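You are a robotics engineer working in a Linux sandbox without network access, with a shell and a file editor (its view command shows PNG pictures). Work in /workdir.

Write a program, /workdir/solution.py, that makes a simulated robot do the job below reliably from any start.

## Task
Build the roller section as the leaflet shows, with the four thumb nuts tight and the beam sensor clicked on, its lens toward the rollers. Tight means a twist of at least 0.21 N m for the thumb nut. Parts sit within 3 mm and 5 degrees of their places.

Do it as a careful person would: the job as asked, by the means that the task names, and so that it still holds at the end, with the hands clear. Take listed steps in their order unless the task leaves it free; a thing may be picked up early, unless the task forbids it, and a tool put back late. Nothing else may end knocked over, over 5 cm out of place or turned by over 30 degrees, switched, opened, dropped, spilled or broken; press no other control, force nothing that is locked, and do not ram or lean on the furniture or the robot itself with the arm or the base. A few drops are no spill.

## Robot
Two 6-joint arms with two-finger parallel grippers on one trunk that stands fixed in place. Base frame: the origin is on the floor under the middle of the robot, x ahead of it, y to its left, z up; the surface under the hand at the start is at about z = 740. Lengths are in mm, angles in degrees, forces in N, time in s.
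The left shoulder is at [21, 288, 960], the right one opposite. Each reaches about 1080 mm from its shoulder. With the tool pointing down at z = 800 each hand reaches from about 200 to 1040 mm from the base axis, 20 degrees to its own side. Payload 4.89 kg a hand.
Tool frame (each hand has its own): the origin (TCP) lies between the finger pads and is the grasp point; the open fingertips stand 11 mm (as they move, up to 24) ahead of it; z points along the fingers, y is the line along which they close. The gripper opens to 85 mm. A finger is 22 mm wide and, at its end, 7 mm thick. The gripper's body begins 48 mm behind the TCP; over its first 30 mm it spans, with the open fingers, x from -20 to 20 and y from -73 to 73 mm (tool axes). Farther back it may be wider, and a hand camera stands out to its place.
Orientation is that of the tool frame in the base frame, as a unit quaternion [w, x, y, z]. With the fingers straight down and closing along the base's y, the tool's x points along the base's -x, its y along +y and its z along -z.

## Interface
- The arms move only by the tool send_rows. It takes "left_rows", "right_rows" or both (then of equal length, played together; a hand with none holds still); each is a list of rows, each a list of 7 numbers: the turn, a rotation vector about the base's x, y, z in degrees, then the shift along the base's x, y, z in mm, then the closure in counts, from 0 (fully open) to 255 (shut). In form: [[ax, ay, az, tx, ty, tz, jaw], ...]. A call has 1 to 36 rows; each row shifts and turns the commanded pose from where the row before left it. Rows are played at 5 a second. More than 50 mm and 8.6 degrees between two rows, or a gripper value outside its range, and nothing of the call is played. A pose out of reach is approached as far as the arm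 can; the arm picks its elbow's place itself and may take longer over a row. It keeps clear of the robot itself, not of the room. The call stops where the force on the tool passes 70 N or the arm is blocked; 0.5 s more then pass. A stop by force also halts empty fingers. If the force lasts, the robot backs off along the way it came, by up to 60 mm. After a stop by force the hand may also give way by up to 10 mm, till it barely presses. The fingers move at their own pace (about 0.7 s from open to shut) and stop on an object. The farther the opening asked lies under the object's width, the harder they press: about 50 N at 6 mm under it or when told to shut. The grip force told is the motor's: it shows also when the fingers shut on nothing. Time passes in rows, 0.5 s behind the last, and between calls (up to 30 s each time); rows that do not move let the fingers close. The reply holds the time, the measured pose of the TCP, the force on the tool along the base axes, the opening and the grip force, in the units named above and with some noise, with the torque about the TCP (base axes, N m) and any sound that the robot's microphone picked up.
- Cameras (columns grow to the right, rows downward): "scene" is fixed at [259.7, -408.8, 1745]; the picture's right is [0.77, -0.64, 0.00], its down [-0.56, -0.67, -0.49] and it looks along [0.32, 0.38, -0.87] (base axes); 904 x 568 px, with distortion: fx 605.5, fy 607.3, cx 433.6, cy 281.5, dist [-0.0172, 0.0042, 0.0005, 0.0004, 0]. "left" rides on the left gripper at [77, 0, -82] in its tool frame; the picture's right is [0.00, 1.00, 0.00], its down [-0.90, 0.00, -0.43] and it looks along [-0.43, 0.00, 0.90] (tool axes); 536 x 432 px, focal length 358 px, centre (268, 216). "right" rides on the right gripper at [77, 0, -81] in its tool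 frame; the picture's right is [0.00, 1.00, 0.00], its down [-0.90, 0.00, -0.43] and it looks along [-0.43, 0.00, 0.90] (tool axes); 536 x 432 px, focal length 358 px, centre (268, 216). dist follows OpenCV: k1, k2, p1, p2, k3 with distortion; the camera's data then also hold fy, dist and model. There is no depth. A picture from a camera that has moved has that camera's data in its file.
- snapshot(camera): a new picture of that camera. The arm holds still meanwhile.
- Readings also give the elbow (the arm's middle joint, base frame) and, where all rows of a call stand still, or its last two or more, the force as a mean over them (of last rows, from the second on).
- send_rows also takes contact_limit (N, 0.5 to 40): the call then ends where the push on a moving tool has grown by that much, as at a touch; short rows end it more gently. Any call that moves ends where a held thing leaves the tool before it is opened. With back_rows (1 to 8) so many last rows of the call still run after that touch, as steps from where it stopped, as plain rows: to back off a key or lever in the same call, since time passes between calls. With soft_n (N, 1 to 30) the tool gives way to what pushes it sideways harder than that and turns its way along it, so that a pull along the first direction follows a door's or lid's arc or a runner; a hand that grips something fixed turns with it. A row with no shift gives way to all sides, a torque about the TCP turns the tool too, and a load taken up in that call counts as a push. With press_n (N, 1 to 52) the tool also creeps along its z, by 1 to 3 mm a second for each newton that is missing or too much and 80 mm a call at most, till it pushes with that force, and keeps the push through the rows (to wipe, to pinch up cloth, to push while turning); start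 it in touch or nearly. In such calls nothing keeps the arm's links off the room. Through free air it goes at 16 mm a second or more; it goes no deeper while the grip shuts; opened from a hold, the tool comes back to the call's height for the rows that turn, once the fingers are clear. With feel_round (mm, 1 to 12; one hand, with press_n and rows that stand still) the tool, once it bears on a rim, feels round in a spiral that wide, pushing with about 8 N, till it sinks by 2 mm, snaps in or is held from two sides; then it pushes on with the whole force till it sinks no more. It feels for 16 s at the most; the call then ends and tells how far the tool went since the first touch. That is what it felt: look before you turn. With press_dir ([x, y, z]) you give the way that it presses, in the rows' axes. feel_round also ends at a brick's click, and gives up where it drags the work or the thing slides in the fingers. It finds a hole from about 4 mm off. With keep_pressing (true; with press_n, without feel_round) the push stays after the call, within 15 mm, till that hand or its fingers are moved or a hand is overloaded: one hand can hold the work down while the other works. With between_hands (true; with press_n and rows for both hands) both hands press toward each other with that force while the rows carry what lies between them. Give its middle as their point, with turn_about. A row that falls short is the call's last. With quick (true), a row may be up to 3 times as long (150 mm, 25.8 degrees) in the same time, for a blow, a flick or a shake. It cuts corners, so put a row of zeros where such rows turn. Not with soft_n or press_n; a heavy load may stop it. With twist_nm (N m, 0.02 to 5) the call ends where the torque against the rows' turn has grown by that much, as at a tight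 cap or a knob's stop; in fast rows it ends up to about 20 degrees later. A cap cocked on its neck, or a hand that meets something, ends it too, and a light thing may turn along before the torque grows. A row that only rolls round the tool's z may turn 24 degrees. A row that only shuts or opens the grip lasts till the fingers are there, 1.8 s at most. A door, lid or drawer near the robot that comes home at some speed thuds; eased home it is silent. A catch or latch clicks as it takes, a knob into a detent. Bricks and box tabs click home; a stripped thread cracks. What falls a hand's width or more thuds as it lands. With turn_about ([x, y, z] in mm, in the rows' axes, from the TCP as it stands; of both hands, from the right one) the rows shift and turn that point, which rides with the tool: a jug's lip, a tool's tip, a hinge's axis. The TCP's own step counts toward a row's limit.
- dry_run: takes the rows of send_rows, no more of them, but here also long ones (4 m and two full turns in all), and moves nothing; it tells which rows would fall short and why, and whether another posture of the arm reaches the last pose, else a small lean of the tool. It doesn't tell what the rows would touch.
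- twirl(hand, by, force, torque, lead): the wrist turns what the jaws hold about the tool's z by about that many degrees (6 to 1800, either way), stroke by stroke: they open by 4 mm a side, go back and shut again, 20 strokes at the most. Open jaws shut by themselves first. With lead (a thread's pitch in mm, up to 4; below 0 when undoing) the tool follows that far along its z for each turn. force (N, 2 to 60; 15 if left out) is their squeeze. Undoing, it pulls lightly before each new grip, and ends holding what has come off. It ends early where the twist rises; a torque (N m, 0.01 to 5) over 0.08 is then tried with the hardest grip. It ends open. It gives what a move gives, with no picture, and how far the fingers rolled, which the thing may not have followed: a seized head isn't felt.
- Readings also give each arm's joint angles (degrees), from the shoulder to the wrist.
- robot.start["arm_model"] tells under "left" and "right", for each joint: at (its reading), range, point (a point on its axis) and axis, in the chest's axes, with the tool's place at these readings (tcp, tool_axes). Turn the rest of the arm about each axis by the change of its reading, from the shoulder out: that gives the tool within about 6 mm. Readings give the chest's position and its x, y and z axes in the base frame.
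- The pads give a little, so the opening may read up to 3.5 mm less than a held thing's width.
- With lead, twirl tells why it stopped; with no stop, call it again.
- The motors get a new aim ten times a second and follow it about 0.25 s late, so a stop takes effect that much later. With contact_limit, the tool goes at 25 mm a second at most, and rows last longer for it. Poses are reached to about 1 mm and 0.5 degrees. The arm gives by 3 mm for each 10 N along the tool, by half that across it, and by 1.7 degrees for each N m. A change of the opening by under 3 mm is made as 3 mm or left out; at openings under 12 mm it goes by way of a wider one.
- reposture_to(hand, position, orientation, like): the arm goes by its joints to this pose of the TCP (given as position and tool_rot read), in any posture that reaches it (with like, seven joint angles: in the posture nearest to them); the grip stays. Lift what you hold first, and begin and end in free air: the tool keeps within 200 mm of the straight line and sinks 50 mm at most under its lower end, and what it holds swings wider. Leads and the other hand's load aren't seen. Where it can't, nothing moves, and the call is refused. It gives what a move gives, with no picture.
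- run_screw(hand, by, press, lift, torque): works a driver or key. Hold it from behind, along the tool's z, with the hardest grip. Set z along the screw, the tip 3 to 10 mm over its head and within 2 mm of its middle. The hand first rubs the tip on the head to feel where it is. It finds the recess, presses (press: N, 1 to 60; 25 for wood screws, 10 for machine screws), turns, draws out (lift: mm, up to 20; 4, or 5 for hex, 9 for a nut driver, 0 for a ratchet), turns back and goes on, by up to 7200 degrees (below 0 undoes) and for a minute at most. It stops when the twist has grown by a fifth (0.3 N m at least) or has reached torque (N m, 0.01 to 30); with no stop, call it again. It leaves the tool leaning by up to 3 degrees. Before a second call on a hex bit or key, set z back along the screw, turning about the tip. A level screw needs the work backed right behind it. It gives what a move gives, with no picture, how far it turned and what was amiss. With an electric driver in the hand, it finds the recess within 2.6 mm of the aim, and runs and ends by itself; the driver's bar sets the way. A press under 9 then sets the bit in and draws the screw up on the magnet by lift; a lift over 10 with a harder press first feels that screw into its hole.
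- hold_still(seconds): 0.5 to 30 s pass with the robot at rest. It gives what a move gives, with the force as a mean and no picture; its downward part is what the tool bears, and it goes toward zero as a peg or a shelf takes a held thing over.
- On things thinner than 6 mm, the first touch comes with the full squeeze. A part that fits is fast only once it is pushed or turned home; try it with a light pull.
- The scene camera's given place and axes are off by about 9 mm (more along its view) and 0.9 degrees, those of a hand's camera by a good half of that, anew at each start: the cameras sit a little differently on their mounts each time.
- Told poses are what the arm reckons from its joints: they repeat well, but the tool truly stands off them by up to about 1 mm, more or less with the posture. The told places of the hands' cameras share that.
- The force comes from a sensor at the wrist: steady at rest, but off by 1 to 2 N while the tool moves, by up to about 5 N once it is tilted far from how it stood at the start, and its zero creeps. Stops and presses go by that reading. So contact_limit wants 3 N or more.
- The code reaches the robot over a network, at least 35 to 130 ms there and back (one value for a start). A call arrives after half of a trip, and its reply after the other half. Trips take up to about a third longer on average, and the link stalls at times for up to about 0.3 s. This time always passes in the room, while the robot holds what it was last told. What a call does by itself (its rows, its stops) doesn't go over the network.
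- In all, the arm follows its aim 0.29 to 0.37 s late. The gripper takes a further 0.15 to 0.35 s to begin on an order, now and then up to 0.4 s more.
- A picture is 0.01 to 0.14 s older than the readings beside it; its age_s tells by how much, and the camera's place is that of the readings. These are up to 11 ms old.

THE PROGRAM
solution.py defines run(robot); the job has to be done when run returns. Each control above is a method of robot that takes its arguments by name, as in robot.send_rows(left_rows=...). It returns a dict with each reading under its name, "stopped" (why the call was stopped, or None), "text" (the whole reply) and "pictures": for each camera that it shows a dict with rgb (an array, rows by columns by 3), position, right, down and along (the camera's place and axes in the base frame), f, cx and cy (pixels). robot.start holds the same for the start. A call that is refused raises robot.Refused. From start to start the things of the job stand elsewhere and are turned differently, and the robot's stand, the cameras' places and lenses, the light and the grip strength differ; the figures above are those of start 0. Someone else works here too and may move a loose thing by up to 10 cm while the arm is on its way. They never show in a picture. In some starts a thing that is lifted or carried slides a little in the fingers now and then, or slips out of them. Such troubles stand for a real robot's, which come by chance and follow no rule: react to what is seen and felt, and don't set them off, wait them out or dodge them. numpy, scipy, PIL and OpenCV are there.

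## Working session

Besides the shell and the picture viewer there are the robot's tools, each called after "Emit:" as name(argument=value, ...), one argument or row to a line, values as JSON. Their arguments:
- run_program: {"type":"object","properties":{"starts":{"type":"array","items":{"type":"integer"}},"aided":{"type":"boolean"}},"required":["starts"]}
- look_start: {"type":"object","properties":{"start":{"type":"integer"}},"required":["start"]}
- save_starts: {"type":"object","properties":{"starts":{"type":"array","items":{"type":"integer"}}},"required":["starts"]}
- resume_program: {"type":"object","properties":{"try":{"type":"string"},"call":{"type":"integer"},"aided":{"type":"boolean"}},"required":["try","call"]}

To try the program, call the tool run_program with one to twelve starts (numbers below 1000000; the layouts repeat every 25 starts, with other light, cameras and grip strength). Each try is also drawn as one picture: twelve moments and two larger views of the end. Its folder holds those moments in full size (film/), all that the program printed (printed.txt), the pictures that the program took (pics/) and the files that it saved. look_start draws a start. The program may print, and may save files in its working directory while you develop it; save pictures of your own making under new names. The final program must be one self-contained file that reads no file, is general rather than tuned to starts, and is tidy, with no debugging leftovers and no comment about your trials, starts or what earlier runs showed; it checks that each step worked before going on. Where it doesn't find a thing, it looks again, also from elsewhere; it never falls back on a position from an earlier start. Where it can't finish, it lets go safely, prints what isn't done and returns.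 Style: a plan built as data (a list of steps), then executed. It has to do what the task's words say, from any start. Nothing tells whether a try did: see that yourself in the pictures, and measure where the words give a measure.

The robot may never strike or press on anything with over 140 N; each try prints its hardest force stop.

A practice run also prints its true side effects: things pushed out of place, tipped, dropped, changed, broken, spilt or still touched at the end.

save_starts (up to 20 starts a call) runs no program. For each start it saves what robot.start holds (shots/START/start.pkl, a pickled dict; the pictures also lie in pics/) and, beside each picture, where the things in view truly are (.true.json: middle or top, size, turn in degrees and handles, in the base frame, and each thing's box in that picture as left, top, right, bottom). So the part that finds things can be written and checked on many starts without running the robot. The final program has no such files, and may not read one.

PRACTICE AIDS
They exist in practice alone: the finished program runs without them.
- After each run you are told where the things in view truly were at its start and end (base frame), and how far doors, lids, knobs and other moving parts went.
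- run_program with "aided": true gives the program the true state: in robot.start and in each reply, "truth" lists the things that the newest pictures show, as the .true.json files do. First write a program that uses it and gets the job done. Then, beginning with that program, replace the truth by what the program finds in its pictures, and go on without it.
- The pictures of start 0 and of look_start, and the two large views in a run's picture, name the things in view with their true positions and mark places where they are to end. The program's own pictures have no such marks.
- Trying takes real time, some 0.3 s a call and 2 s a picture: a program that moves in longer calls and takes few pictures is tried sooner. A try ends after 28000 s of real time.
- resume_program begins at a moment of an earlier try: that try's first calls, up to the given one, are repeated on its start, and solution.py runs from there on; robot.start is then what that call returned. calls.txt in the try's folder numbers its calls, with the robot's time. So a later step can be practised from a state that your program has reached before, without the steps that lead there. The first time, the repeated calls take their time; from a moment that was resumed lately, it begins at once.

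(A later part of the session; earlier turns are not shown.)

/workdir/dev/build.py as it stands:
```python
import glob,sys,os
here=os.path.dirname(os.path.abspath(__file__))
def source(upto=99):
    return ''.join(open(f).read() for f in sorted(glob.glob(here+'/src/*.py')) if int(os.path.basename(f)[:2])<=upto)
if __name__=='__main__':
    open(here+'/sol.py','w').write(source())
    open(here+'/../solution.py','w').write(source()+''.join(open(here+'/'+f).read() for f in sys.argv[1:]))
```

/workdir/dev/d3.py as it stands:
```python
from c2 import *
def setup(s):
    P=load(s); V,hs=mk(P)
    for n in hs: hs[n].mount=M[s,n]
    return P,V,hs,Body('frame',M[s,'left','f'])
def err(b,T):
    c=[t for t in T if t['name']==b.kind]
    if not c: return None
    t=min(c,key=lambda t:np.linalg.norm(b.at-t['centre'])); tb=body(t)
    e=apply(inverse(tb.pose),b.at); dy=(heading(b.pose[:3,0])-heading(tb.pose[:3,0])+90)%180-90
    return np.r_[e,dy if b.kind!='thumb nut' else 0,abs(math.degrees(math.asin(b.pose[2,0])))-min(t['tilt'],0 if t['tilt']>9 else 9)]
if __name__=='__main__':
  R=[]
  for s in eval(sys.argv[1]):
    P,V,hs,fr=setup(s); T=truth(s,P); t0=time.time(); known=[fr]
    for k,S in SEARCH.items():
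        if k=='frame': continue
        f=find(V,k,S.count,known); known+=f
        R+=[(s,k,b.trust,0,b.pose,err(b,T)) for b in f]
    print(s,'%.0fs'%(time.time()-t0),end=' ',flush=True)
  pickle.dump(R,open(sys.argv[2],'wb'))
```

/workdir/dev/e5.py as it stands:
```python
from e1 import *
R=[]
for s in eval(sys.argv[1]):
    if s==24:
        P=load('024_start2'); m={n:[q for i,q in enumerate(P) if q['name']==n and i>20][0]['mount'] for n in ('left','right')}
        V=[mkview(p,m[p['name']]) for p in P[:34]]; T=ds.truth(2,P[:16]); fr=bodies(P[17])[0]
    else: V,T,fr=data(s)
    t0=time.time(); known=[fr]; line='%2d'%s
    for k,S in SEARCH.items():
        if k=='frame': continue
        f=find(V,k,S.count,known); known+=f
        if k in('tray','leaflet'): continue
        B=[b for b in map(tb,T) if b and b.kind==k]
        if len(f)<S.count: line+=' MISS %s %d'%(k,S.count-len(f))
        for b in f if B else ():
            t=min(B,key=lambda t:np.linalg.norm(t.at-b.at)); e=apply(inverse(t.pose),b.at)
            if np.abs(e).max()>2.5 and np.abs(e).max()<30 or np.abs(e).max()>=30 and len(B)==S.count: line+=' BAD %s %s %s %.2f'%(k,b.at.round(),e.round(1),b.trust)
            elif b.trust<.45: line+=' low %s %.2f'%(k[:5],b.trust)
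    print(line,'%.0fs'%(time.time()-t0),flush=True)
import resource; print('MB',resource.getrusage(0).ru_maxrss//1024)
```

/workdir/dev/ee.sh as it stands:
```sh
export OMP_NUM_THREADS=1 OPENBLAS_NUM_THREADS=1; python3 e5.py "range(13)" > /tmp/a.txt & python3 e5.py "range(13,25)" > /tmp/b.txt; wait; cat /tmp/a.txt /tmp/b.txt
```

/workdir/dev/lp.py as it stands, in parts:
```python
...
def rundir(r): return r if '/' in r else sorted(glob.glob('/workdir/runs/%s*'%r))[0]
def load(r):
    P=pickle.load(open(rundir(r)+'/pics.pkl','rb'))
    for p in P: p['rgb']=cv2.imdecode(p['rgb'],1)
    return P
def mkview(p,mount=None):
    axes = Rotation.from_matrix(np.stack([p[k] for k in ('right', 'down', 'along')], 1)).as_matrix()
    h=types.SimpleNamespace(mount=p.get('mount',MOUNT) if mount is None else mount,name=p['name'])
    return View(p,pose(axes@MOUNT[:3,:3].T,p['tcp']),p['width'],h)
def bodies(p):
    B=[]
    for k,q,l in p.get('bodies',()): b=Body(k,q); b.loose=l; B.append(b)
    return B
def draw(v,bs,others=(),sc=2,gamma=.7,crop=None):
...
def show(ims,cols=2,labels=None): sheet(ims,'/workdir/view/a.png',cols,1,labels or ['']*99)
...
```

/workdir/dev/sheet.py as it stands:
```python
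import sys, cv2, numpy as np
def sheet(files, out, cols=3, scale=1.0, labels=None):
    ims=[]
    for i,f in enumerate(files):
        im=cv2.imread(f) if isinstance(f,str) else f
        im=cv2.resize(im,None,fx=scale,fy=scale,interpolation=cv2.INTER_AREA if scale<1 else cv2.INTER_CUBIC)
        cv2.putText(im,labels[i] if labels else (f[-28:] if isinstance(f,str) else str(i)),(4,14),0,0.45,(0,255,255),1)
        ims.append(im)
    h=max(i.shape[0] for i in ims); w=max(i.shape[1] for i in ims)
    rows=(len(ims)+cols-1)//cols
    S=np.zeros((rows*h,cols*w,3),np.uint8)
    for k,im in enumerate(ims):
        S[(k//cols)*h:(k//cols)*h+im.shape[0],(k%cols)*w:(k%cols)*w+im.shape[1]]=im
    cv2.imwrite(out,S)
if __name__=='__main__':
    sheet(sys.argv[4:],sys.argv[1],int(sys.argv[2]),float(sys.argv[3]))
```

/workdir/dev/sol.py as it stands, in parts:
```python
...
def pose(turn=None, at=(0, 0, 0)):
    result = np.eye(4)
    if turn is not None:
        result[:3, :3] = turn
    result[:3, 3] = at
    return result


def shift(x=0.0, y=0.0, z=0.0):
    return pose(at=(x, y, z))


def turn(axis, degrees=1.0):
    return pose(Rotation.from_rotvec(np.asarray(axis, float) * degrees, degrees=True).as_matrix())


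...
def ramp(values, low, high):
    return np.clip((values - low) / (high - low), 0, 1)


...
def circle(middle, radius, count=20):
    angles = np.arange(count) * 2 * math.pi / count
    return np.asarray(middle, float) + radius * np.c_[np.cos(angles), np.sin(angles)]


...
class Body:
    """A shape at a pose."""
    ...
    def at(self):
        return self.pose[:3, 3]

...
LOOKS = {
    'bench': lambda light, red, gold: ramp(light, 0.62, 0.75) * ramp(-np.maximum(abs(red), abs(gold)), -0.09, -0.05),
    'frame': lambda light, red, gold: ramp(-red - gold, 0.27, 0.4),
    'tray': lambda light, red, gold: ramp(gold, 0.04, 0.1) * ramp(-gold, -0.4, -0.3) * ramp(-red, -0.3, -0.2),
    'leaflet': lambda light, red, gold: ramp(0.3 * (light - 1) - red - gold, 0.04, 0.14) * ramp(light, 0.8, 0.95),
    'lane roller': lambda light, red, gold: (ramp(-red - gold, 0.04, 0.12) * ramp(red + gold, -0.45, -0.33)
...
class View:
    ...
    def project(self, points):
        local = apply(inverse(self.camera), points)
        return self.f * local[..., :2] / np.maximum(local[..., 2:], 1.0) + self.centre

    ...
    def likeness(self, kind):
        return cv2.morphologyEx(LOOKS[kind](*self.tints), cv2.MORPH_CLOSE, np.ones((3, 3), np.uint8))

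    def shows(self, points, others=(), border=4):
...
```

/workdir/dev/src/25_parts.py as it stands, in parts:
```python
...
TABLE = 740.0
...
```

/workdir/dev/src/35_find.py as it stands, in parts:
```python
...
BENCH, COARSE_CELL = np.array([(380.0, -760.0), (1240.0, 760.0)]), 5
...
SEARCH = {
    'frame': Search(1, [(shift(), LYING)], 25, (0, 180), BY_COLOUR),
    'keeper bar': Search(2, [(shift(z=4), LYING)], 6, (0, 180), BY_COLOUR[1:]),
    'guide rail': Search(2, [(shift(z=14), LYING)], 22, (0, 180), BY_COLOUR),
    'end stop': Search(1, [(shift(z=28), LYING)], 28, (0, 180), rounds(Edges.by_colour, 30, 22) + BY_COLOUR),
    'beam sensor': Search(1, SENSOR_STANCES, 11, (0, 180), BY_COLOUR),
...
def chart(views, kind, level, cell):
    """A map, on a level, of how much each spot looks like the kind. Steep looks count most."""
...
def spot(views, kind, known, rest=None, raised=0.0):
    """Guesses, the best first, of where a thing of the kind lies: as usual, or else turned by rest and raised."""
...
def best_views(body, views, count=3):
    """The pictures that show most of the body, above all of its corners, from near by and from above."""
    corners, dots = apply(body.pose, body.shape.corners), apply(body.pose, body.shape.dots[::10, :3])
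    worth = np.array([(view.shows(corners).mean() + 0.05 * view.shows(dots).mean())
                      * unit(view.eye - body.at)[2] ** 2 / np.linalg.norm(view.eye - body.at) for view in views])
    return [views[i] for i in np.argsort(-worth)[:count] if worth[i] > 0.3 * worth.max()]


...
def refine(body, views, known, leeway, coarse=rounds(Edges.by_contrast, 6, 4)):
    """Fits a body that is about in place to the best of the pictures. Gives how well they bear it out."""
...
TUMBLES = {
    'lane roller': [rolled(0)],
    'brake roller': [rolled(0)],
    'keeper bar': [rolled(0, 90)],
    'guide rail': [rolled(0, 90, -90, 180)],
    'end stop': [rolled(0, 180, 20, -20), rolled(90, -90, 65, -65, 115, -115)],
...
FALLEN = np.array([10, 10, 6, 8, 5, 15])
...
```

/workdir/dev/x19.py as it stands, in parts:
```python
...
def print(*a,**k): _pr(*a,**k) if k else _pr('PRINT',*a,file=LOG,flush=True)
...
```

```bash
cd /workdir/dev; (bash ee.sh > /tmp/ee.txt 2>&1 &); grep -n "DROPPED\|anywhere thumb\|FOUND\|^MOVE.*thumb\|^! " ../runs/037_start46/log.txt | tail -60 | cut -c1-220; cat ../runs/037_start46/printed.txt | tail -20
```

```text
639:DROPPED thumb nut row 9 of 11 at [732. 118. 886.]
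640:! carry forced drop
665: anywhere thumb nut 10 | [ 769. -410.  768.] [-0.1  0.6  0.8] 0.26 | [ 766. -413.  784.] [ 0.   0.6 -0.8] 0.25 14s
674: anywhere thumb nut 14 | [729. 381. 774.] [-0. -0. -1.] 0.22 | [923.  91. 825.] [-0.   0.6 -0.8] 0.22 16s
684: anywhere thumb nut 18 | [729. 381. 774.] [-0. -0. -1.] 0.22 | [923.  91. 825.] [-0.   0.6 -0.8] 0.22 15s
691: anywhere thumb nut 21 | [729. 381. 774.] [-0. -0. -1.] 0.22 | [923.  91. 825.] [-0.   0.6 -0.8] 0.22 16s
730: anywhere thumb nut 39 | [ 943. -483.  760.] [ 0.1  0.6 -0.8] 0.34 | [1115. -200.  761.] [-0.   0.5 -0.8] 0.22 20s
739: anywhere thumb nut 43 | [1115. -200.  761.] [-0.   0.5 -0.8] 0.22 | [1136.  150.  758.] [-0.   0.5 -0.9] 0.21 20s
744: anywhere thumb nut 45 | [1136.  150.  758.] [-0.   0.5 -0.9] 0.21 | [734. 378. 748.] [-0. -0.  1.] 0.20 21s
748: anywhere thumb nut 46 | [734. 378. 748.] [-0. -0.  1.] 0.20 23s
750:FOUND #525 short ['thumb nut'] frame [820.9   -6.36 740.11] -88.13 low []
752:MOVE #525 t1224 thumb nut [ 946. -484.  748.] -> [732. 117. 830.] seat right 0/0 roll-0 cost3 pk0.1 o42 pl0.9 o37
860: anywhere thumb nut 10 | [ 765. -413.  786.] [ 0.   0.6 -0.8] 0.25 | [ 777. -411.  773.] [-0.1  0.5 -0.8] 0.22 14s
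869: anywhere thumb nut 14 | [733. 380. 777.] [ 0.1  0.6 -0.8] 0.22 | [759. 115. 748.] [-0.  0.  1.] 0.21 15s
876: anywhere thumb nut 17 | [733. 380. 777.] [ 0.1  0.6 -0.8] 0.22 | [759. 115. 748.] [-0.  0.  1.] 0.21 16s
883: anywhere thumb nut 20 | [733. 380. 777.] [ 0.1  0.6 -0.8] 0.22 | [759. 115. 748.] [-0.  0.  1.] 0.21 17s
922: anywhere thumb nut 38 | [734. 380. 764.] [ 0.1  0.6 -0.8] 0.27 | [758. 121. 748.] [ 0. -0.  1.] 0.23 20s
932: anywhere thumb nut 42 | [758. 121. 748.] [ 0. -0.  1.] 0.23 23s
940: anywhere thumb nut 45 23s
949: anywhere thumb nut 49 25s
951:FOUND #698 short ['thumb nut'] frame [820.93  -6.55 740.12] -88.08 low []
977: anywhere thumb nut 10 | [759. 114. 748.] [-0.  0.  1.] 0.33 | [923.  85. 822.] [ 0.1  0.6 -0.8] 0.28 14s
985: anywhere thumb nut 13 | [923.  85. 822.] [ 0.1  0.6 -0.8] 0.28 | [ 764. -411.  775.] [-0.1  0.6  0.8] 0.28 15s
995: anywhere thumb nut 17 | [ 764. -411.  775.] [-0.1  0.6  0.8] 0.28 | [ 667. -408.  765.] [-0.   0.5 -0.8] 0.24 16s
1005: anywhere thumb nut 21 | [732. 381. 779.] [ 0.1  0.5 -0.8] 0.23 | [734. 378. 748.] [0. 0. 1.] 0.21 17s
1044: anywhere thumb nut 39 | [1118. -193.  765.] [0.  0.6 0.8] 0.25 | [1118. -198.  758.] [ 0.1  0.6 -0.8] 0.23 23s
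1049: anywhere thumb nut 41 | [752.  -6. 830.] [-0.   0.6  0.8] 0.22 | [1132.  150.  755.] [-0.   0.6  0.8] 0.22 23s
1054: anywhere thumb nut 43 | [1114. -191.  757.] [-0.   0.6  0.8] 0.24 | [752.  -6. 830.] [-0.   0.6  0.8] 0.22 24s
1059: anywhere thumb nut 45 | [1114. -192.  757.] [-0.   0.6  0.8] 0.23 | [752.  -6. 830.] [-0.   0.6  0.8] 0.22 25s
1061:FOUND #796 short ['thumb nut'] frame [820.92  -6.62 740.22] -88.1 low []
1088: anywhere thumb nut 10 | [759. 114. 748.] [-0.  0.  1.] 0.36 | [ 770. -410.  769.] [ 0.   0.6 -0.8] 0.23 12s
1096: anywhere thumb nut 13 | [ 770. -410.  769.] [ 0.   0.6 -0.8] 0.23 | [733. 379. 748.] [ 0. -0.  1.] 0.22 14s
1106: anywhere thumb nut 17 | [733. 379. 748.] [ 0. -0.  1.] 0.22 | [732. 381. 778.] [ 0.1  0.5 -0.8] 0.22 16s
1116: anywhere thumb nut 21 | [924.  91. 824.] [-0.1  0.6 -0.8] 0.22 | [995.  75. 768.] [-0.1  0.6 -0.8] 0.21 16s
1154: anywhere thumb nut 39 | [1115. -200.  761.] [-0.   0.5 -0.8] 0.21 | [1114. -242.  758.] [ 0.   0.6 -0.8] 0.21 21s
1159: anywhere thumb nut 41 21s
1164: anywhere thumb nut 43 20s
1166:FOUND #890 short ['thumb nut'] frame [820.87  -6.67 740.19] -88.09 low []
1193: anywhere thumb nut 10 | [922.  92. 825.] [-0.   0.6 -0.8] 0.23 | [1109. -243.  762.] [ 0.1  0.6 -0.8] 0.22 12s
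1203: anywhere thumb nut 14 | [ 671. -243.  766.] [-0.   0.6 -0.8] 0.23 | [1109. -243.  762.] [ 0.1  0.6 -0.8] 0.22 14s
1209: anywhere thumb nut 16 | [ 671. -243.  766.] [-0.   0.6 -0.8] 0.23 | [729. 381. 774.] [-0. -0. -1.] 0.22 14s
1219: anywhere thumb nut 20 | [ 671. -243.  766.] [-0.   0.6 -0.8] 0.23 | [ 769. -418.  780.] [-0.1  0.6 -0.8] 0.21 16s
1257: anywhere thumb nut 38 20s
1259:FOUND #974 short ['thumb nut'] frame [820.7   -6.48 740.18] -88.06 low []
1284: anywhere thumb nut 10 | [760. 114. 748.] [ 0. -0.  1.] 0.36 | [ 769. -410.  770.] [-0.1  0.6  0.8] 0.26 13s
1292: anywhere thumb nut 13 | [ 769. -410.  770.] [-0.1  0.6  0.8] 0.26 | [730. 380. 762.] [-0.   0.5  0.9] 0.22 16s
1302: anywhere thumb nut 17 | [736. 383. 756.] [0.1 0.5 0.9] 0.27 | [ 672. -238.  755.] [0.  0.6 0.8] 0.22 16s
1310: anywhere thumb nut 20 | [ 672. -238.  755.] [0.  0.6 0.8] 0.22 17s
1348: anywhere thumb nut 38 | [1116. -201.  760.] [-0.   0.5 -0.8] 0.20 | [1136.  154.  756.] [ 0.1  0.6 -0.8] 0.20 21s
1353: anywhere thumb nut 40 | [1118. -198.  758.] [-0.   0.6 -0.8] 0.22 | [1136.  154.  756.] [ 0.1  0.6 -0.8] 0.20 22s
1357: anywhere thumb nut 41 | [1118. -198.  758.] [-0.   0.6 -0.8] 0.22 22s
1359:FOUND #1063 short ['thumb nut'] frame [820.85  -6.64 740.32] -88.07 low []
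1385: anywhere thumb nut 10 | [759. 114. 748.] [-0.  0.  1.] 0.33 | [ 761. -411.  779.] [-0.   0.6  0.8] 0.23 14s
1393: anywhere thumb nut 13 | [733. 381. 765.] [ 0.   0.6 -0.8] 0.23 | [ 761. -411.  779.] [-0.   0.6  0.8] 0.23 16s
1403: anywhere thumb nut 17 | [733. 381. 765.] [ 0.   0.6 -0.8] 0.23 | [1110. -243.  761.] [ 0.1  0.6 -0.8] 0.22 14s
1408: anywhere thumb nut 19 | [733. 381. 765.] [ 0.   0.6 -0.8] 0.23 | [729. 381. 775.] [ 0. -0. -1.] 0.21 16s
1447: anywhere thumb nut 37 | [1135.  151.  757.] [ 0.   0.5 -0.9] 0.22 | [1120. -197.  757.] [-0.   0.6 -0.8] 0.21 19s
1451: anywhere thumb nut 38 | [1120. -197.  757.] [-0.   0.6 -0.8] 0.21 19s
1457: anywhere thumb nut 40 | [1117. -193.  755.] [-0.   0.6 -0.8] 0.21 19s
1459:FOUND #1152 short ['thumb nut'] frame [820.79  -6.36 740.34] -88.06 low []
```

```bash
cd /workdir/dev; cat > k4.py <<'E'
from lp import *
P=pickle.load(open(rundir('037_start46')+'/pics.pkl','rb'))
print(len(P))
ims=[];L=[]
for i,p in enumerate(P):
    for t in p['truth'] or []:
        if t['name']=='thumb nut' and t['centre'][2]<800 and abs(t['centre'][1]-115)<40 and abs(t['centre'][0]-730)<50:
            L.append((i,t))
print([(i,t['centre'],t.get('tilt')) for i,t in L][:40])
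k=[i for i,p in enumerate(P)][-110:]
c=np.array([759,114,748.])
for i in k:
    p=P[i]; p['rgb']=cv2.imdecode(p['rgb'],1); v=mkview(p)
    if v.shows(c[None],border=40)[0] and np.linalg.norm(v.eye-c)<380:
        ims.append((i,draw(v,[],sc=3,crop=(*v.project(c),75))))
print([i for i,_ in ims])
show([m for _,m in ims[:12]],4,[str(i) for i,_ in ims[:12]])
E
python3 k4.py
```

```text
421
[(115, [711.0, 123.0, 754.0], 54), (116, [711.0, 123.0, 754.0], 54), (117, [711.0, 123.0, 754.0], 54), (118, [711.0, 123.0, 754.0], 54), (119, [711.0, 123.0, 754.0], 54), (120, [711.0, 123.0, 754.0], 54), (121, [711.0, 123.0, 754.0], 54), (122, [711.0, 123.0, 754.0], 54), (123, [711.0, 123.0, 754.0], 54), (124, [711.0, 123.0, 754.0], 54), (125, [711.0, 123.0, 754.0], 54), (126, [711.0, 123.0, 754.0], 54), (127, [711.0, 123.0, 754.0], 54), (128, [711.0, 123.0, 754.0], 54), (129, [711.0, 123.0, 754.0], 54), (130, [711.0, 123.0, 754.0], 54), (131, [711.0, 123.0, 754.0], 54), (132, [711.0, 123.0, 754.0], 54), (133, [711.0, 123.0, 754.0], 54), (134, [711.0, 123.0, 754.0], 54), (135, [711.0, 123.0, 754.0], 54), (136, [711.0, 123.0, 754.0], 54), (137, [711.0, 123.0, 754.0], 54), (138, [711.0, 123.0, 754.0], 54), (139, [711.0, 123.0, 754.0], 54), (140, [711.0, 123.0, 754.0], 54), (141, [711.0, 123.0, 754.0], 54), (142, [711.0, 123.0, 754.0], 54), (143, [711.0, 123.0, 754.0], 54), (144, [711.0, 123.0, 754.0], 54), (145, [711.0, 123.0, 754.0], 54), (146, [711.0, 123.0, 754.0], 54), (147, [711.0, 123.0, 754.0], 54), (148, [711.0, 123.0, 754.0], 54), (149, [711.0, 123.0, 754.0], 54), (150, [711.0, 123.0, 754.0], 54), (151, [711.0, 123.0, 754.0], 54), (152, [711.0, 123.0, 754.0], 54), (153, [711.0, 123.0, 754.0], 54), (154, [711.0, 123.0, 754.0], 54)]
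[312, 313, 315, 326, 327, 350, 351, 352, 364, 365, 391, 392, 393, 404, 405]
```

View /workdir/view/a.png

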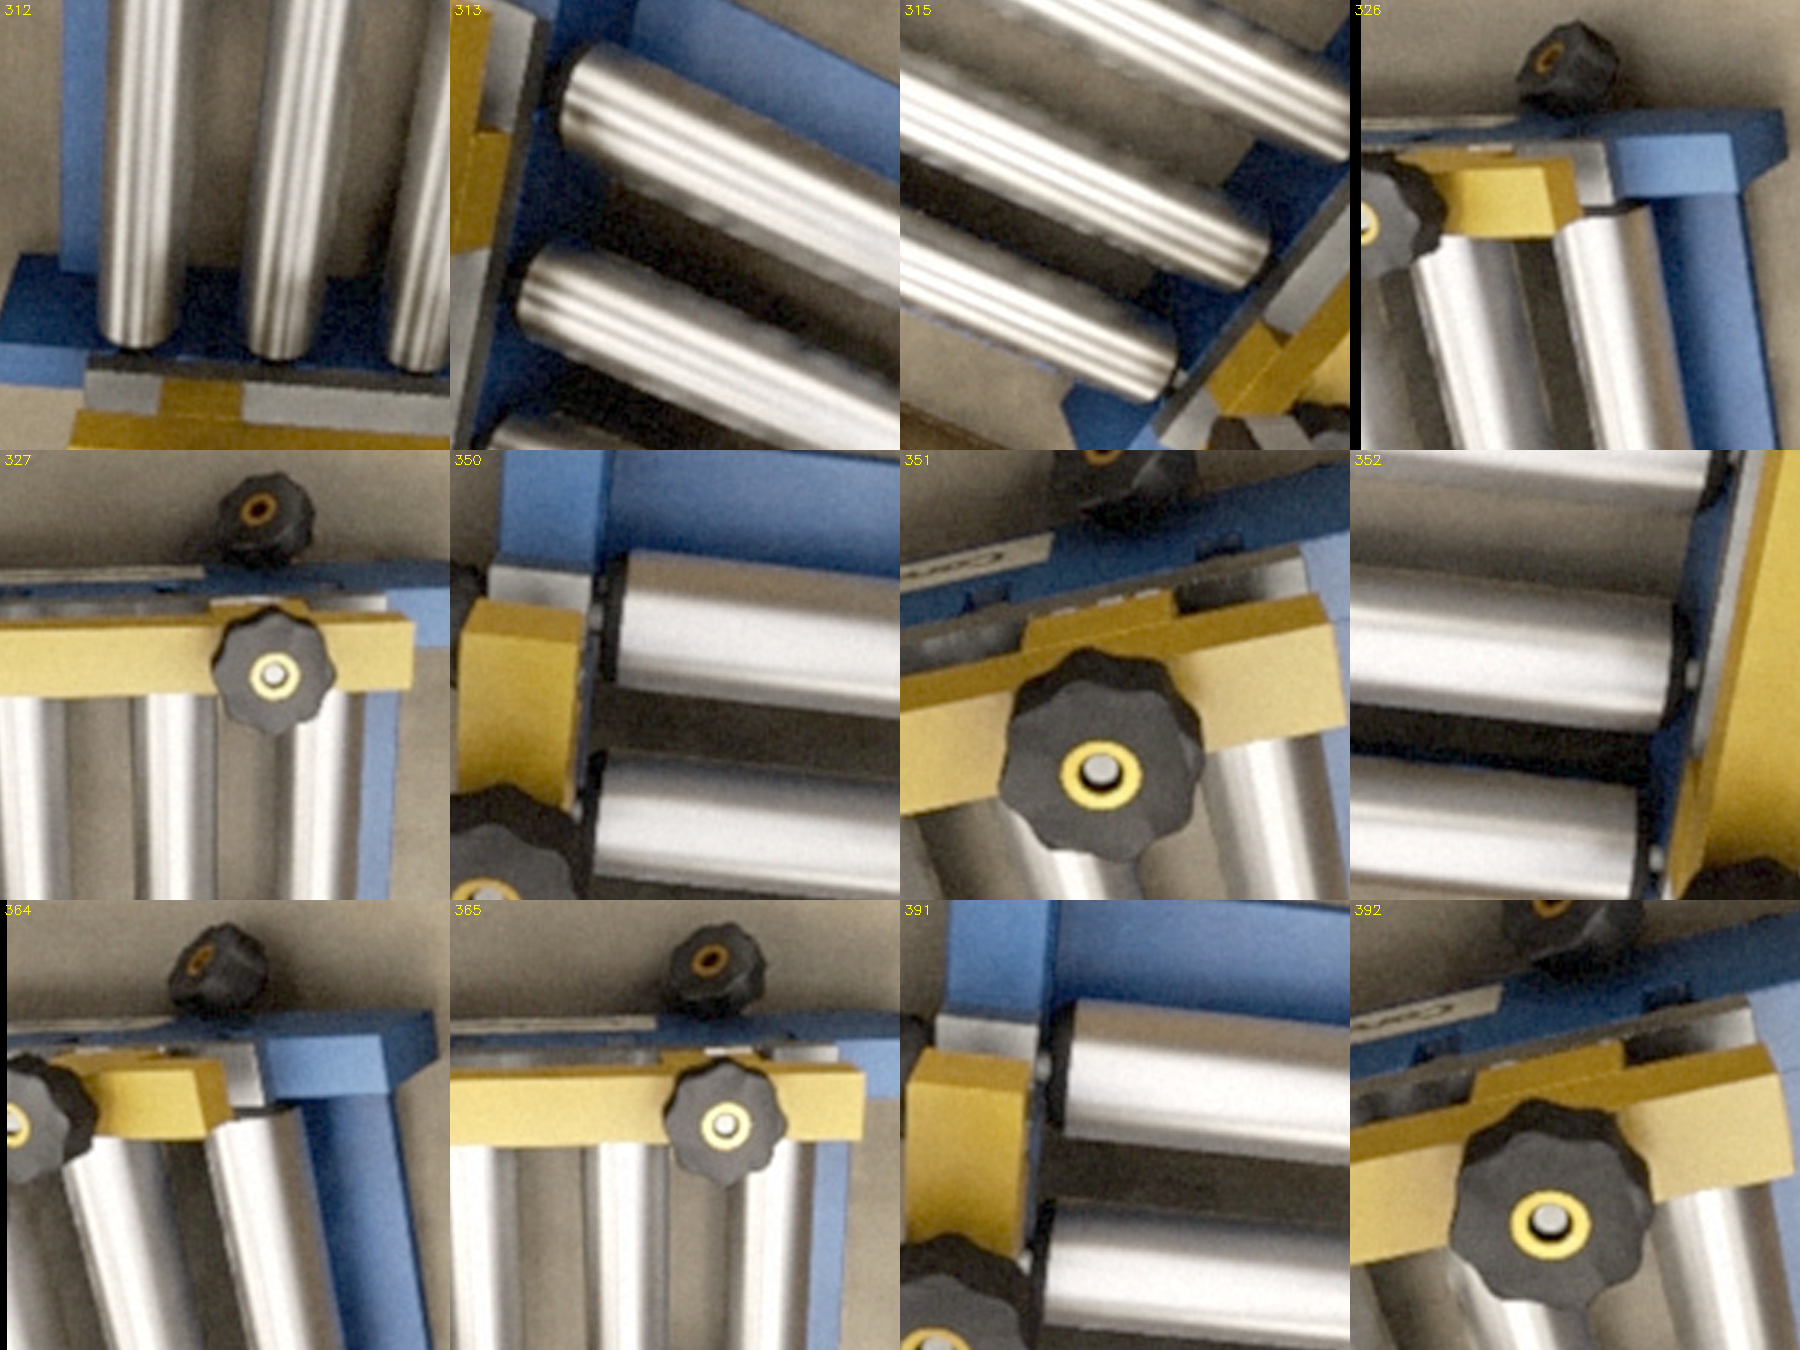

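```bash
cd /workdir/dev; cat /tmp/ee.txt; sed -n 1340,1460p ../runs/037_start46/log.txt | grep -n "snap\|anywhere\|FOUND" | awk '{print $2,$3,$4,$5}' | tr '\n' ';' | cut -c1-1500
```

```text
#1050 snap 374 right;#1052 snap 375 right;#1054 snap 376 right;#1056 snap 377 right;anywhere thumb nut 38;#1058 snap 378 right;#1060 snap 379 right;anywhere thumb nut 40;#1063 snap 380 left;anywhere thumb nut 41;#1063 short ['thumb nut'];#1067 snap 381 left;#1069 snap 382 left;#1071 snap 383 left;#1073 snap 384 left;#1075 snap 385 left;#1078 snap 386 right;#1080 snap 387 right;#1082 snap 388 right;#1084 snap 389 right;#1086 snap 390 right;anywhere thumb nut 10;#1089 snap 391 left;#1091 snap 392 left;#1093 snap 393 left;anywhere thumb nut 13;#1096 snap 394 right;#1098 snap 395 right;#1100 snap 396 right;#1102 snap 397 right;anywhere thumb nut 17;#1104 snap 398 right;#1106 snap 399 right;anywhere thumb nut 19;#1109 snap 400 left;#1111 snap 401 left;#1113 snap 402 left;#1115 snap 403 left;#1117 snap 404 left;#1119 snap 405 left;#1121 snap 406 left;#1123 snap 407 left;#1125 snap 408 left;#1128 snap 409 right;#1130 snap 410 right;#1132 snap 411 right;#1134 snap 412 right;#1136 snap 413 right;#1138 snap 414 right;#1140 snap 415 right;#1142 snap 416 right;#1144 snap 417 right;anywhere thumb nut 37;#1147 snap 418 left;anywhere thumb nut 38;#1150 snap 419 right;#1152 snap 420 right;anywhere thumb nut 40;#1152 short ['thumb nut'];
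```

```bash
cd /workdir/dev; cat > k5.py <<'E'
from lp import *
P=pickle.load(open(rundir('037_start46')+'/pics.pkl','rb'))
def views(I):
    for i in I:
        if P[i]['rgb'].ndim<3: P[i]['rgb']=cv2.imdecode(P[i]['rgb'],1)
    return [mkview(P[i]) for i in I]
c=np.array([711,123,754.])
known=bodies(P[400])
print([t for t in P[405]['truth'] if t['name']=='thumb nut' and t['centre'][2]<800])
for I in (range(381,391),range(381,418)):
    V=views(I)
    print('views',len(V))
    for rests in TUMBLES['thumb nut']:
        for raised in (0,22):
            S=list(itertools.islice(spot(V,'thumb nut',known,rests[0],raised),30))
            print(' ',raised,[(k,s[:3,3].round().tolist()) for k,s in enumerate(S) if np.linalg.norm(s[:2,3]-c[:2])<25],len(S),[s[:2,3].round().tolist() for s in S[:4]])
V=views(range(381,418))
heights = np.full((BENCH[1] - BENCH[0]).astype(int), TABLE, np.float32)
R=[]
for yaw in range(0,360,30):
    for tilt in (35,55,90):
        b=Body('thumb nut',shift(*c)@turn(Z,yaw)@turn(X,tilt)); refine(b,V,known,FALLEN,SEARCH['thumb nut'].coarse); R.append((b.trust,yaw,tilt,b))
R.sort(key=lambda r:-r[0])
for t,y,ti,b in R[:8]: print('%.2f'%t,y,ti,b.at.round(),b.pose[:3,2])
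b=R[0][3]; vs=best_views(b,V,8); print([381+V.index(v) for v in vs])
ims=[draw(v,[b],known,sc=5,crop=(*v.project(b.at),45)) for v in vs[:4]]
ims+=[cv2.resize(cv2.cvtColor((cv2.getRectSubPix(v.likeness('thumb nut'),(90,90),tuple(map(float,v.project(b.at))))*255).astype(np.uint8),cv2.COLOR_GRAY2BGR),(450,450)) for v in vs[:4]]
show(ims,4)
E
python3 k5.py
```

```text
[{'name': 'thumb nut', 'centre': [711.0, 123.0, 753.0], 'size': [28.0, 28.0, 16.0], 'yaw': -34.0, 'tilt': 53, 'foot_top_z': [733.0, 774.0]}]
views 10
  0 [(14, [710.0, 140.0, 740.0])] 30 [[758.0, 116.0], [1109.0, -252.0], [936.0, -106.0], [779.0, -412.0]]
  22 [] 30 [[752.0, 116.0], [983.0, 76.0], [772.0, -415.0], [730.0, 383.0]]
  0 [(4, [710.0, 136.0, 740.0]), (11, [714.0, 101.0, 740.0])] 30 [[876.0, 180.0], [989.0, 84.0], [714.0, 166.0], [888.0, -188.0]]
  22 [(11, [704.0, 136.0, 740.0])] 30 [[876.0, 120.0], [880.0, 38.0], [774.0, 34.0], [876.0, 80.0]]
views 37
  0 [(14, [708.0, 140.0, 740.0])] 30 [[1109.0, -252.0], [1128.0, 158.0], [664.0, -410.0], [734.0, 380.0]]
  22 [] 30 [[984.0, 76.0], [1115.0, -193.0], [752.0, -8.0], [664.0, -410.0]]
  0 [(5, [708.0, 136.0, 740.0]), (12, [710.0, 106.0, 740.0]), (19, [714.0, 146.0, 740.0])] 30 [[876.0, 179.0], [888.0, -188.0], [1031.0, 66.0], [989.0, 77.0]]
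  22 [(15, [704.0, 136.0, 740.0])] 30 [[875.0, 122.0], [980.0, 80.0], [876.0, 80.0], [878.0, 38.0]]
0.52 300 35 [711. 124. 753.] [-0.59 -0.37  0.72]
0.40 300 55 [711. 124. 758.] [-0.71 -0.38  0.59]
0.34 330 35 [710. 124. 752.] [-0.41 -0.46  0.79]
0.32 270 35 [712. 121. 748.] [-0.55 -0.    0.83]
0.28 120 35 [710. 122. 748.] [0.48 0.24 0.84]
0.26 30 35 [710. 125. 755.] [ 0.3  -0.49  0.82]
0.26 270 55 [711. 123. 758.] [-0.82 -0.03  0.57]
0.26 120 55 [710. 123. 748.] [0.69 0.44 0.58]
[392, 391, 393, 405, 384, 404, 400, 414]
```

View /workdir/view/a.png

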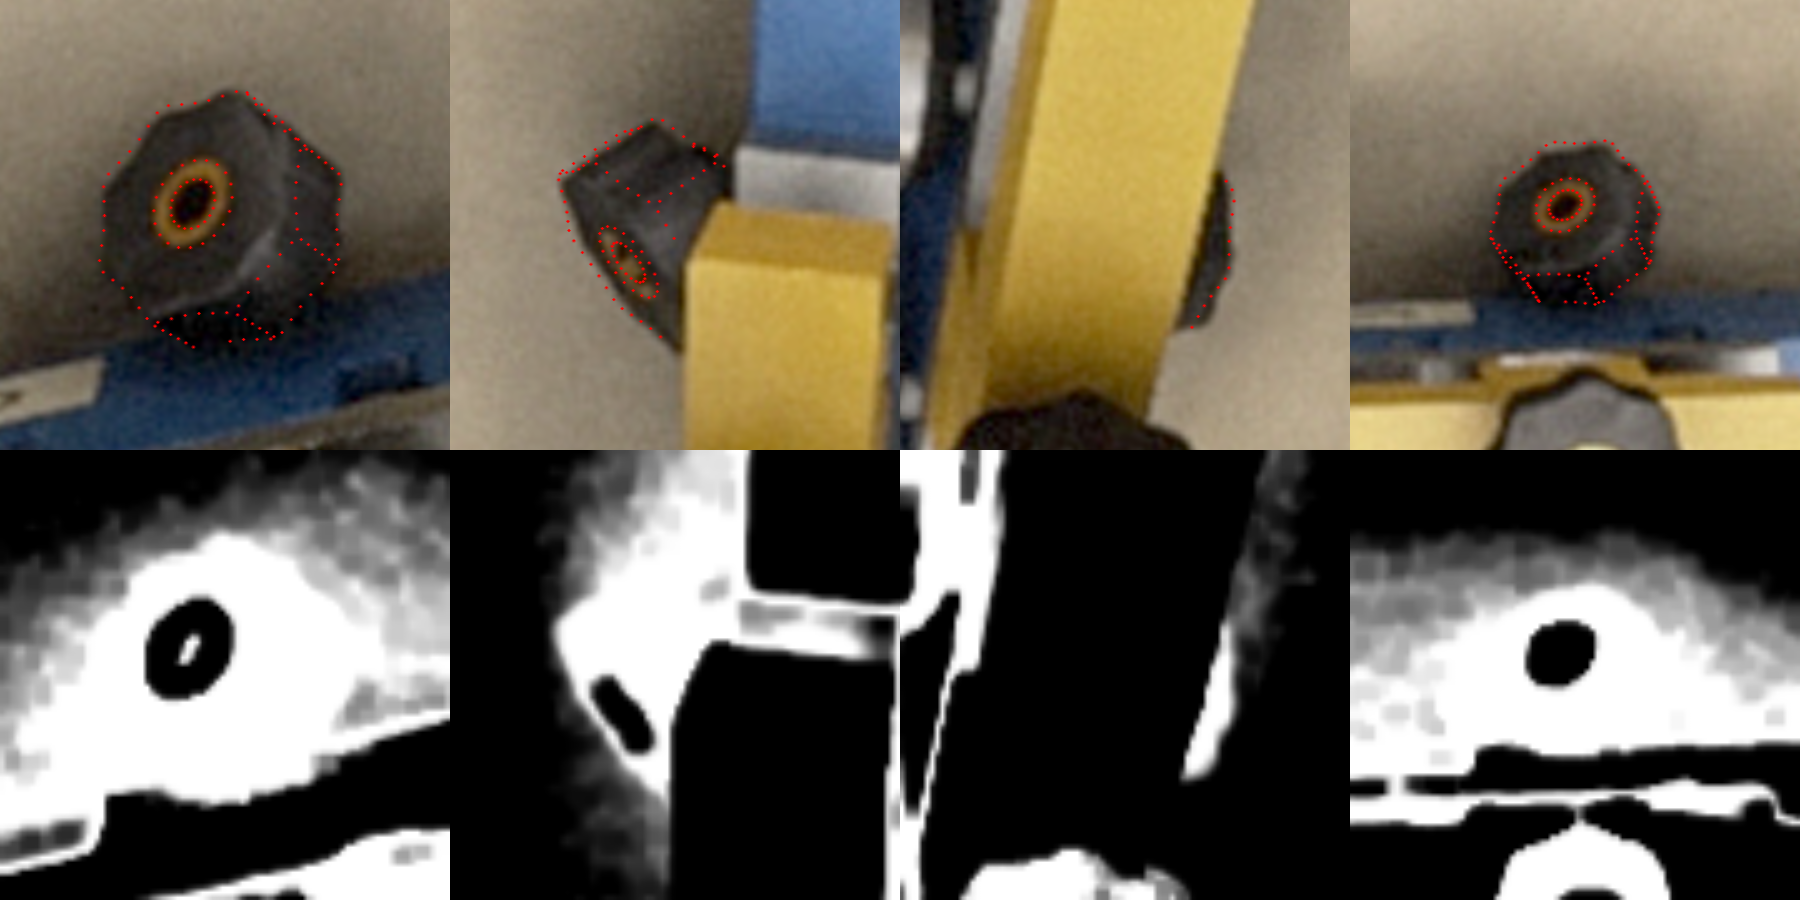

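```bash
cd /workdir/dev; cat /tmp/ee.txt; cat dd.sh; for f in d13.py e12.py; do echo "== $f"; head -40 $f; done; grep -c "DROPPED thumb" ../runs/03*/log.txt | grep -v ":0"
```

```text
 0 12s
 1 12s
 2 low keepe 0.39 MISS lane roller 1 19s
 3 23s
 4 21s
 5 11s
 6 21s
 7 BAD lane roller [1082. -326.  758.] [-2.6 -2.9  5.8] 0.53 12s
 8 16s
 9 18s
10 low lane  0.44 21s
11 15s
12 10s
MB 235
13 12s
14 21s
15 10s
16 10s
17 low lane  0.40 17s
18 20s
19 low lane  0.44 low lane  0.44 17s
20 11s
21 low keepe 0.42 low lane  0.39 20s
22 20s
23 19s
24 26s
MB 378
export OMP_NUM_THREADS=1 OPENBLAS_NUM_THREADS=1; python3 d3.py "range(10)" /tmp/a.pkl "$@" >/dev/null & python3 d3.py "range(10,20)" /tmp/b.pkl "$@"; wait; python3 d4.py
== d13.py
from d3 import *
from sheet import sheet
R=pickle.load(open('found.pkl','rb')); ims=[]
from d7 import over
def crop(v,b,half,sc):
    q=v.project(b.at); x,y=int(q[0]),int(q[1])
    im=cv2.copyMakeBorder(v.rgb[:,:,::-1].astype(np.uint8),300,300,300,300,0)[y+300-half:y+300+half,x+300-half:x+300+half]
    return cv2.resize(im,None,fx=sc,fy=sc,interpolation=cv2.INTER_CUBIC)
for s in range(0,20,2):
    P,V,hs,fr=setup(s); b=Body('beam sensor',[r[4] for r in R if r[0]==s and r[1]=='beam sensor'][0])
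    W=[v for v in V if v.shows(b.at[None],[fr],25)[0]]; W.sort(key=lambda v:heading(v.eye-b.at)%360)
    ims+=[crop(W[int(i)],b,25,3) for i in np.linspace(0,len(W)-1,5)]
sheet(ims,'../view/a.png',10,1,['']*99)
== e12.py
from lp import *
import re
def drops(r):
    P=load(r); 
    for l in open(rundir(r)+'/log.txt'):
        if l.startswith('DROP'):
            w=l.split(); yield ' '.join(w[1:3]),int(w[4]),P[int(w[-2]):int(w[-1])]
if __name__=='__main__':
    ims=[];lab=[]
    for r in sys.argv[1].split(','):
        for k,n,ps in drops(r):
            if ps:
                p=ps[len(ps)//2]; ims.append(cv2.resize(((p['rgb'][:300,60:476,::-1]/255)**.75*255).astype(np.uint8),None,fx=.58,fy=.58,interpolation=cv2.INTER_AREA)); lab.append('%s %s %d'%(r[9:],k[:9],n))
    show(ims,7,lab)
../runs/032_start0/log.txt:2
../runs/032_start1/log.txt:2
../runs/032_start14/log.txt:2
../runs/032_start15/log.txt:2
../runs/032_start18/log.txt:2
../runs/032_start2/log.txt:2
../runs/032_start6/log.txt:2
../runs/032_start9/log.txt:2
../runs/033_start10/log.txt:2
../runs/033_start11/log.txt:2
../runs/033_start13/log.txt:2
../runs/033_start17/log.txt:2
../runs/033_start19/log.txt:2
../runs/033_start3/log.txt:2
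../runs/033_start7/log.txt:2
../runs/037_start26/log.txt:1
../runs/037_start27/log.txt:1
../runs/037_start46/log.txt:1
../runs/037_start47/log.txt:1
../runs/037_start48/log.txt:1
../runs/037_start49/log.txt:1
```

```bash
cd /workdir/dev; cat > k6.py <<'E'
from lp import *
import re
D=[]
for r in sorted(glob.glob('/workdir/runs/03[237]*')):
    L=open(r+'/log.txt').read().split('\n'); P=None
    for i,l in enumerate(L):
        if l.startswith('DROPPED thumb'):
            if P is None: P=pickle.load(open(r+'/pics.pkl','rb'))
            snaps=[]; first=None; found=None
            for m in L[i:]:
                if ' snap ' in m: snaps.append(int(m.split()[2]))
                if m.startswith(' anywhere thumb') and first is None: first=(int(m.split()[3]),len(snaps))
                if m.startswith('FOUND'): found=m; break
            if not first: print(r,'no hunt',found and found[:50]); continue
            I=snaps[first[1]-first[0]:]
            known=[(k,q,lo) for k,q,lo in P[I[min(first[0],len(I)-1)]]['bodies']]
            nuts=[q[:3,3] for k,q,lo in known if k=='thumb nut']
            T=[t for j in I for t in P[j]['truth'] if t['name']=='thumb nut' and all(np.linalg.norm(np.subtract(t['centre'],n))>8 for n in nuts)]
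            print(r[14:],len(I),first[0],T and (T[-1]['centre'],T[-1]['tilt']),found[:40])
            if T: D.append(dict(run=r[14:],pics=[P[j] for j in I],known=known,at=np.array(T[-1]['centre']),tilt=T[-1]['tilt']))
pickle.dump(D,open('/tmp/nuts.pkl','wb'))
E
python3 k6.py
```

```text
032_start0 14 10 ([872.0, 574.0, 748.0], 0) FOUND #598 short [] frame [793.87   9.92
032_start0 14 10 [] FOUND #776 short [] frame [794.21  10.09
032_start1 14 10 [] FOUND #452 short [] frame [711.64 -34.59
032_start1 14 10 [] FOUND #613 short [] frame [711.76 -34.53
032_start14 14 10 ([574.0, 357.0, 753.0], 90) FOUND #519 short [] frame [769.34 -18.05
032_start14 14 10 ([727.0, 234.0, 748.0], 180) FOUND #629 short [] frame [769.33 -18.06
032_start15 14 10 ([827.0, 310.0, 753.0], 0) FOUND #577 short [] frame [848.63  69.3 
032_start15 14 10 [] FOUND #804 short [] frame [848.69  69.3 
032_start18 14 10 ([705.0, 176.0, 753.0], 90) FOUND #630 short [] frame [828.65 -26.2 
032_start18 14 10 ([716.0, 128.0, 748.0], 0) FOUND #742 short [] frame [828.65 -26.07
032_start2 44 10 ([880.0, -69.0, 753.0], 90) FOUND #582 short ['thumb nut'] frame [76
032_start2 42 10 ([889.0, -109.0, 753.0], 90) FOUND #969 short [] frame [765.27  85.37
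032_start6 14 10 ([623.0, 371.0, 748.0], 180) FOUND #511 short [] frame [791.02  38.65
032_start6 14 10 [] FOUND #833 short [] frame [791.05  38.48
032_start9 14 10 ([774.0, 301.0, 753.0], 0) FOUND #638 short [] frame [757.28  -1.91
032_start9 14 10 [] FOUND #804 short [] frame [757.11  -1.92
033_start10 14 10 [] FOUND #554 short [] frame [725.32 -24.78
033_start10 14 10 ([820.0, 493.0, 748.0], 180) FOUND #660 short [] frame [725.26 -24.65
033_start11 18 10 ([725.0, 434.0, 748.0], 0) FOUND #558 short [] frame [852.4  -37.6 
033_start11 14 10 [] FOUND #665 short [] frame [852.37 -37.44
033_start13 18 10 [] FOUND #475 short [] frame [714.02  12.01
033_start13 14 10 ([480.0, 532.0, 748.0], 0) FOUND #583 short [] frame [713.88  12.03
033_start17 14 10 [] FOUND #665 short [] frame [774.16  40.16
033_start17 14 10 ([658.0, 224.0, 748.0], 0) FOUND #772 short [] frame [774.12  40.03
033_start19 14 10 [] FOUND #490 short [] frame [822.27 132.97
033_start19 14 10 [] FOUND #690 short [] frame [822.33 132.84
033_start3 14 10 ([753.0, 334.0, 753.0], 0) FOUND #542 short [] frame [762.12  58.4 
033_start3 18 10 [] FOUND #659 short [] frame [762.12  58.42
033_start7 14 10 ([861.0, 373.0, 753.0], 0) FOUND #822 short [] frame [865.58  20.71
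033_start7 14 10 [] FOUND #1046 short [] frame [865.74  20.6
037_start26 14 10 ([607.0, 185.0, 748.0], 0) FOUND #455 short [] frame [711.99 -35.35
037_start27 14 10 ([657.0, 281.0, 748.0], 0) FOUND #447 short [] frame [764.57  85.08
037_start46 46 10 ([711.0, 123.0, 754.0], 54) FOUND #525 short ['thumb nut'] frame [82
037_start47 17 10 [] FOUND #547 short [] frame [774.41 124.88
037_start48 14 10 [] FOUND #787 short [] frame [761.19  58.58
037_start49 49 10 [] FOUND #501 short ['thumb nut'] frame [82
```

```bash
cd /workdir/dev; grep -n "DROPPED thumb\|FOUND\|^MOVE.*thumb\|^! " ../runs/037_start49/log.txt | tail -22 | cut -c1-200; cat > k7.py <<'E'
from lp import *
import re
D=[]
for r in sorted(glob.glob('/workdir/runs/03[237]*')):
    L=open(r+'/log.txt').read().split('\n'); P=None
    for i,l in enumerate(L):
        if l.startswith('DROPPED thumb'):
            if P is None: P=pickle.load(open(r+'/pics.pkl','rb'))
            snaps=[]; first=None; found=None
            for m in L[i:]:
                if ' snap ' in m: snaps.append(int(m.split()[2]))
                if m.startswith(' anywhere thumb') and first is None: first=(int(m.split()[3]),len(snaps))
                if m.startswith('FOUND'): found=m; break
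            I=snaps[first[1]-first[0]:]
            known=[(k,q,lo) for k,q,lo in P[I[min(first[0],len(I)-1)]]['bodies']]
            nuts=[q[:3,3] for k,q,lo in known if k=='thumb nut']
            T=[np.array(t['centre']) for j in I for t in P[j]['truth'] if t['name']=='thumb nut' and all(np.linalg.norm(np.subtract(t['centre'],n))>8 for n in nuts)]
            if not T:
                T=[q[:3,3] for p in P[I[-1]+1:] for k,q,lo in p['bodies'] if k=='thumb nut' and lo and all(np.linalg.norm(q[:3,3]-n)>8 for n in nuts)][:1]
                if '49' in r[-2:]: print([ (j,q[:3,3].round(),q[2,2].round(2)) for j,p in enumerate(P) if j>I[-1] and j%6==0 for k,q,lo in p['bodies'] if k=='thumb nut' and lo])
            print(r[14:],T and T[-1].round(),end='; ')
            if T: D.append(dict(run=r[14:],pics=[P[j] for j in I],known=known,at=T[-1]))
pickle.dump(D,open('/tmp/nuts.pkl','wb'))
E
python3 k7.py
```

```text
38:FOUND #36 short [] frame [821.59  21.72 740.  ] -90.31 low []
187:! carry forced drop
224:FOUND #155 short [] frame [821.45  21.73 739.88] -90.31 low []
359:FOUND #241 short [] frame [821.58  21.48 739.67] -90.34 low []
486:! carry forced drop
523:FOUND #348 short [] frame [821.42  21.79 739.69] -90.26 low []
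561:MOVE #368 t788 thumb nut [665. 385. 748.] -> [906. 147. 830.] seat left 0/0 roll0 cost2 pk0.0 o42 pl0.5 o37
588:MOVE #385 t816 thumb nut [ 864. -472.  748.] -> [ 905. -105.  830.] seat right 0/0 roll-0 cost2 pk0.1 o42 pl1.1 o37
601:DROPPED thumb nut row 9 of 11 at [ 905. -105.  885.]
602:! carry forced drop
720:FOUND #501 short ['thumb nut'] frame [821.8   21.77 739.57] -90.32 low []
722:MOVE #501 t1143 thumb nut [ 703. -518.  748.] -> [ 905. -105.  830.] seat right 0/0 roll-0 cost3 pk0.0 o42 pl1.1 o37
803:MOVE #566 t1294 thumb nut [598. 460. 748.] -> [737. 148. 829.] seat left 0/0 roll0 cost1 pk0.0 o42 pl0.0 o37
864:FOUND #613 short [] frame [821.98  21.73 739.57] -90.3 low [('thumb', 0.4)]
866:MOVE #613 t1379 thumb nut [ 890. -188.  754.] -> [ 620. -205.  753.] STAGE up [-0.  -0.9  0.5] [-1.  0.  0.] right 0/68 roll-1 cost48 pk8.4 o42 pl0.3 o37
886:MOVE #626 t1424 thumb nut [ 620. -205.  753.] -> [ 625. -205.  748.] STAGE up [-1.  0. -0.] [0. 0. 1.] right -1/47 roll-0 cost19 pk0.8 o42 pl1.0 o37
906:MOVE #639 t1446 thumb nut [ 625. -205.  748.] -> [ 737. -104.  829.] seat right 0/0 roll0 cost1 pk0.0 o42 pl0.1 o37
943:! carry forced drop
980:FOUND #693 short [] frame [821.87  21.72 739.76] -90.38 low []
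1002:! carry forced drop
1039:FOUND #737 short [] frame [821.82  21.58 739.87] -90.35 low []
1141:FOUND #810 short [] frame [821.68  21.56 740.06] -90.36 low []
032_start0 [872. 574. 748.]; 032_start0 [ 607. -464.  748.]; 032_start1 [ 548. -393.  748.]; 032_start1 [ 555. -390.  749.]; 032_start14 [574. 357. 753.]; 032_start14 [727. 234. 748.]; 032_start15 [827. 310. 753.]; 032_start15 [ 676. -351.  748.]; 032_start18 [705. 176. 753.]; 032_start18 [716. 128. 748.]; 032_start2 [880. -69. 753.]; 032_start2 [ 889. -109.  753.]; 032_start6 [623. 371. 748.]; 032_start6 [ 582. -309.  748.]; 032_start9 [774. 301. 753.]; 032_start9 [641. 263. 749.]; 033_start10 [ 851. -302.  748.]; 033_start10 [820. 493. 748.]; 033_start11 [725. 434. 748.]; 033_start11 [ 741. -238.  748.]; 033_start13 [ 815. -246.  754.]; 033_start13 [480. 532. 748.]; 033_start17 [ 777. -486.  748.]; 033_start17 [658. 224. 748.]; 033_start19 [577. -78. 748.]; 033_start19 [ 585. -376.  748.]; 033_start3 [753. 334. 753.]; 033_start3 [ 573. -326.  749.]; 033_start7 [861. 373. 753.]; 033_start7 [754. -90. 748.]; 037_start26 [607. 185. 748.]; 037_start27 [657. 281. 748.]; 037_start46 [711. 123. 754.]; 037_start47 [661. -84. 753.]; 037_start48 [ 574. -214.  748.]; [(150, array([598., 460., 748.]), np.float64(1.0)), (168, array([ 890., -188.,  754.]), np.float64(0.46)), (174, array([ 737., -104.,  835.]), np.float64(1.0))]
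037_start49 [ 905. -105.  835.]; 
```

```bash
cd /workdir/dev; cat > k8.py <<'E'
from lp import *
D=pickle.load(open('/tmp/nuts.pkl','rb'))
for d in D:
    if d['run']=='037_start49': d['at']=np.array([890,-188,754.])
def setup(d,n):
    for p in d['pics']:
        if p['rgb'].ndim<3: p['rgb']=cv2.imdecode(p['rgb'],1)
    known=[]
    for k,q,l in d['known']: b=Body(k,q); b.loose=l; known.append(b)
    return [mkview(p) for p in d['pics'][:n]],known
if __name__=='__main__':
    ims=[]
    LOOKS['dark']=lambda light,red,gold: ramp(-light,-0.55,-0.3)*ramp(red+gold,-0.4,-0.25)*ramp(-red-gold,-0.25,-0.1)
    for d in D:
        if d['run'] in('037_start46','037_start49'):
            for n in (10,99):
                V,known=setup(d,n)
                for look in ('thumb nut','black','dark'):
                    m=chart(V,look,TABLE+13,1.5); c=((known[0].at[:2]-BENCH[0])/1.5).astype(int)
                    m=cv2.cvtColor((m*255).astype(np.uint8),cv2.COLOR_GRAY2BGR)
                    q=(d['at'][:2]-BENCH[0])/1.5; cv2.circle(m,(int(q[1]),int(q[0])),16,(0,0,255),1)
                    ims.append(cv2.resize(m[c[0]-110:c[0]+110,c[1]-190:c[1]+190],None,fx=1.5,fy=1.5))
    show(ims,3)
E
python3 k8.py
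```

```text
(no output)
```

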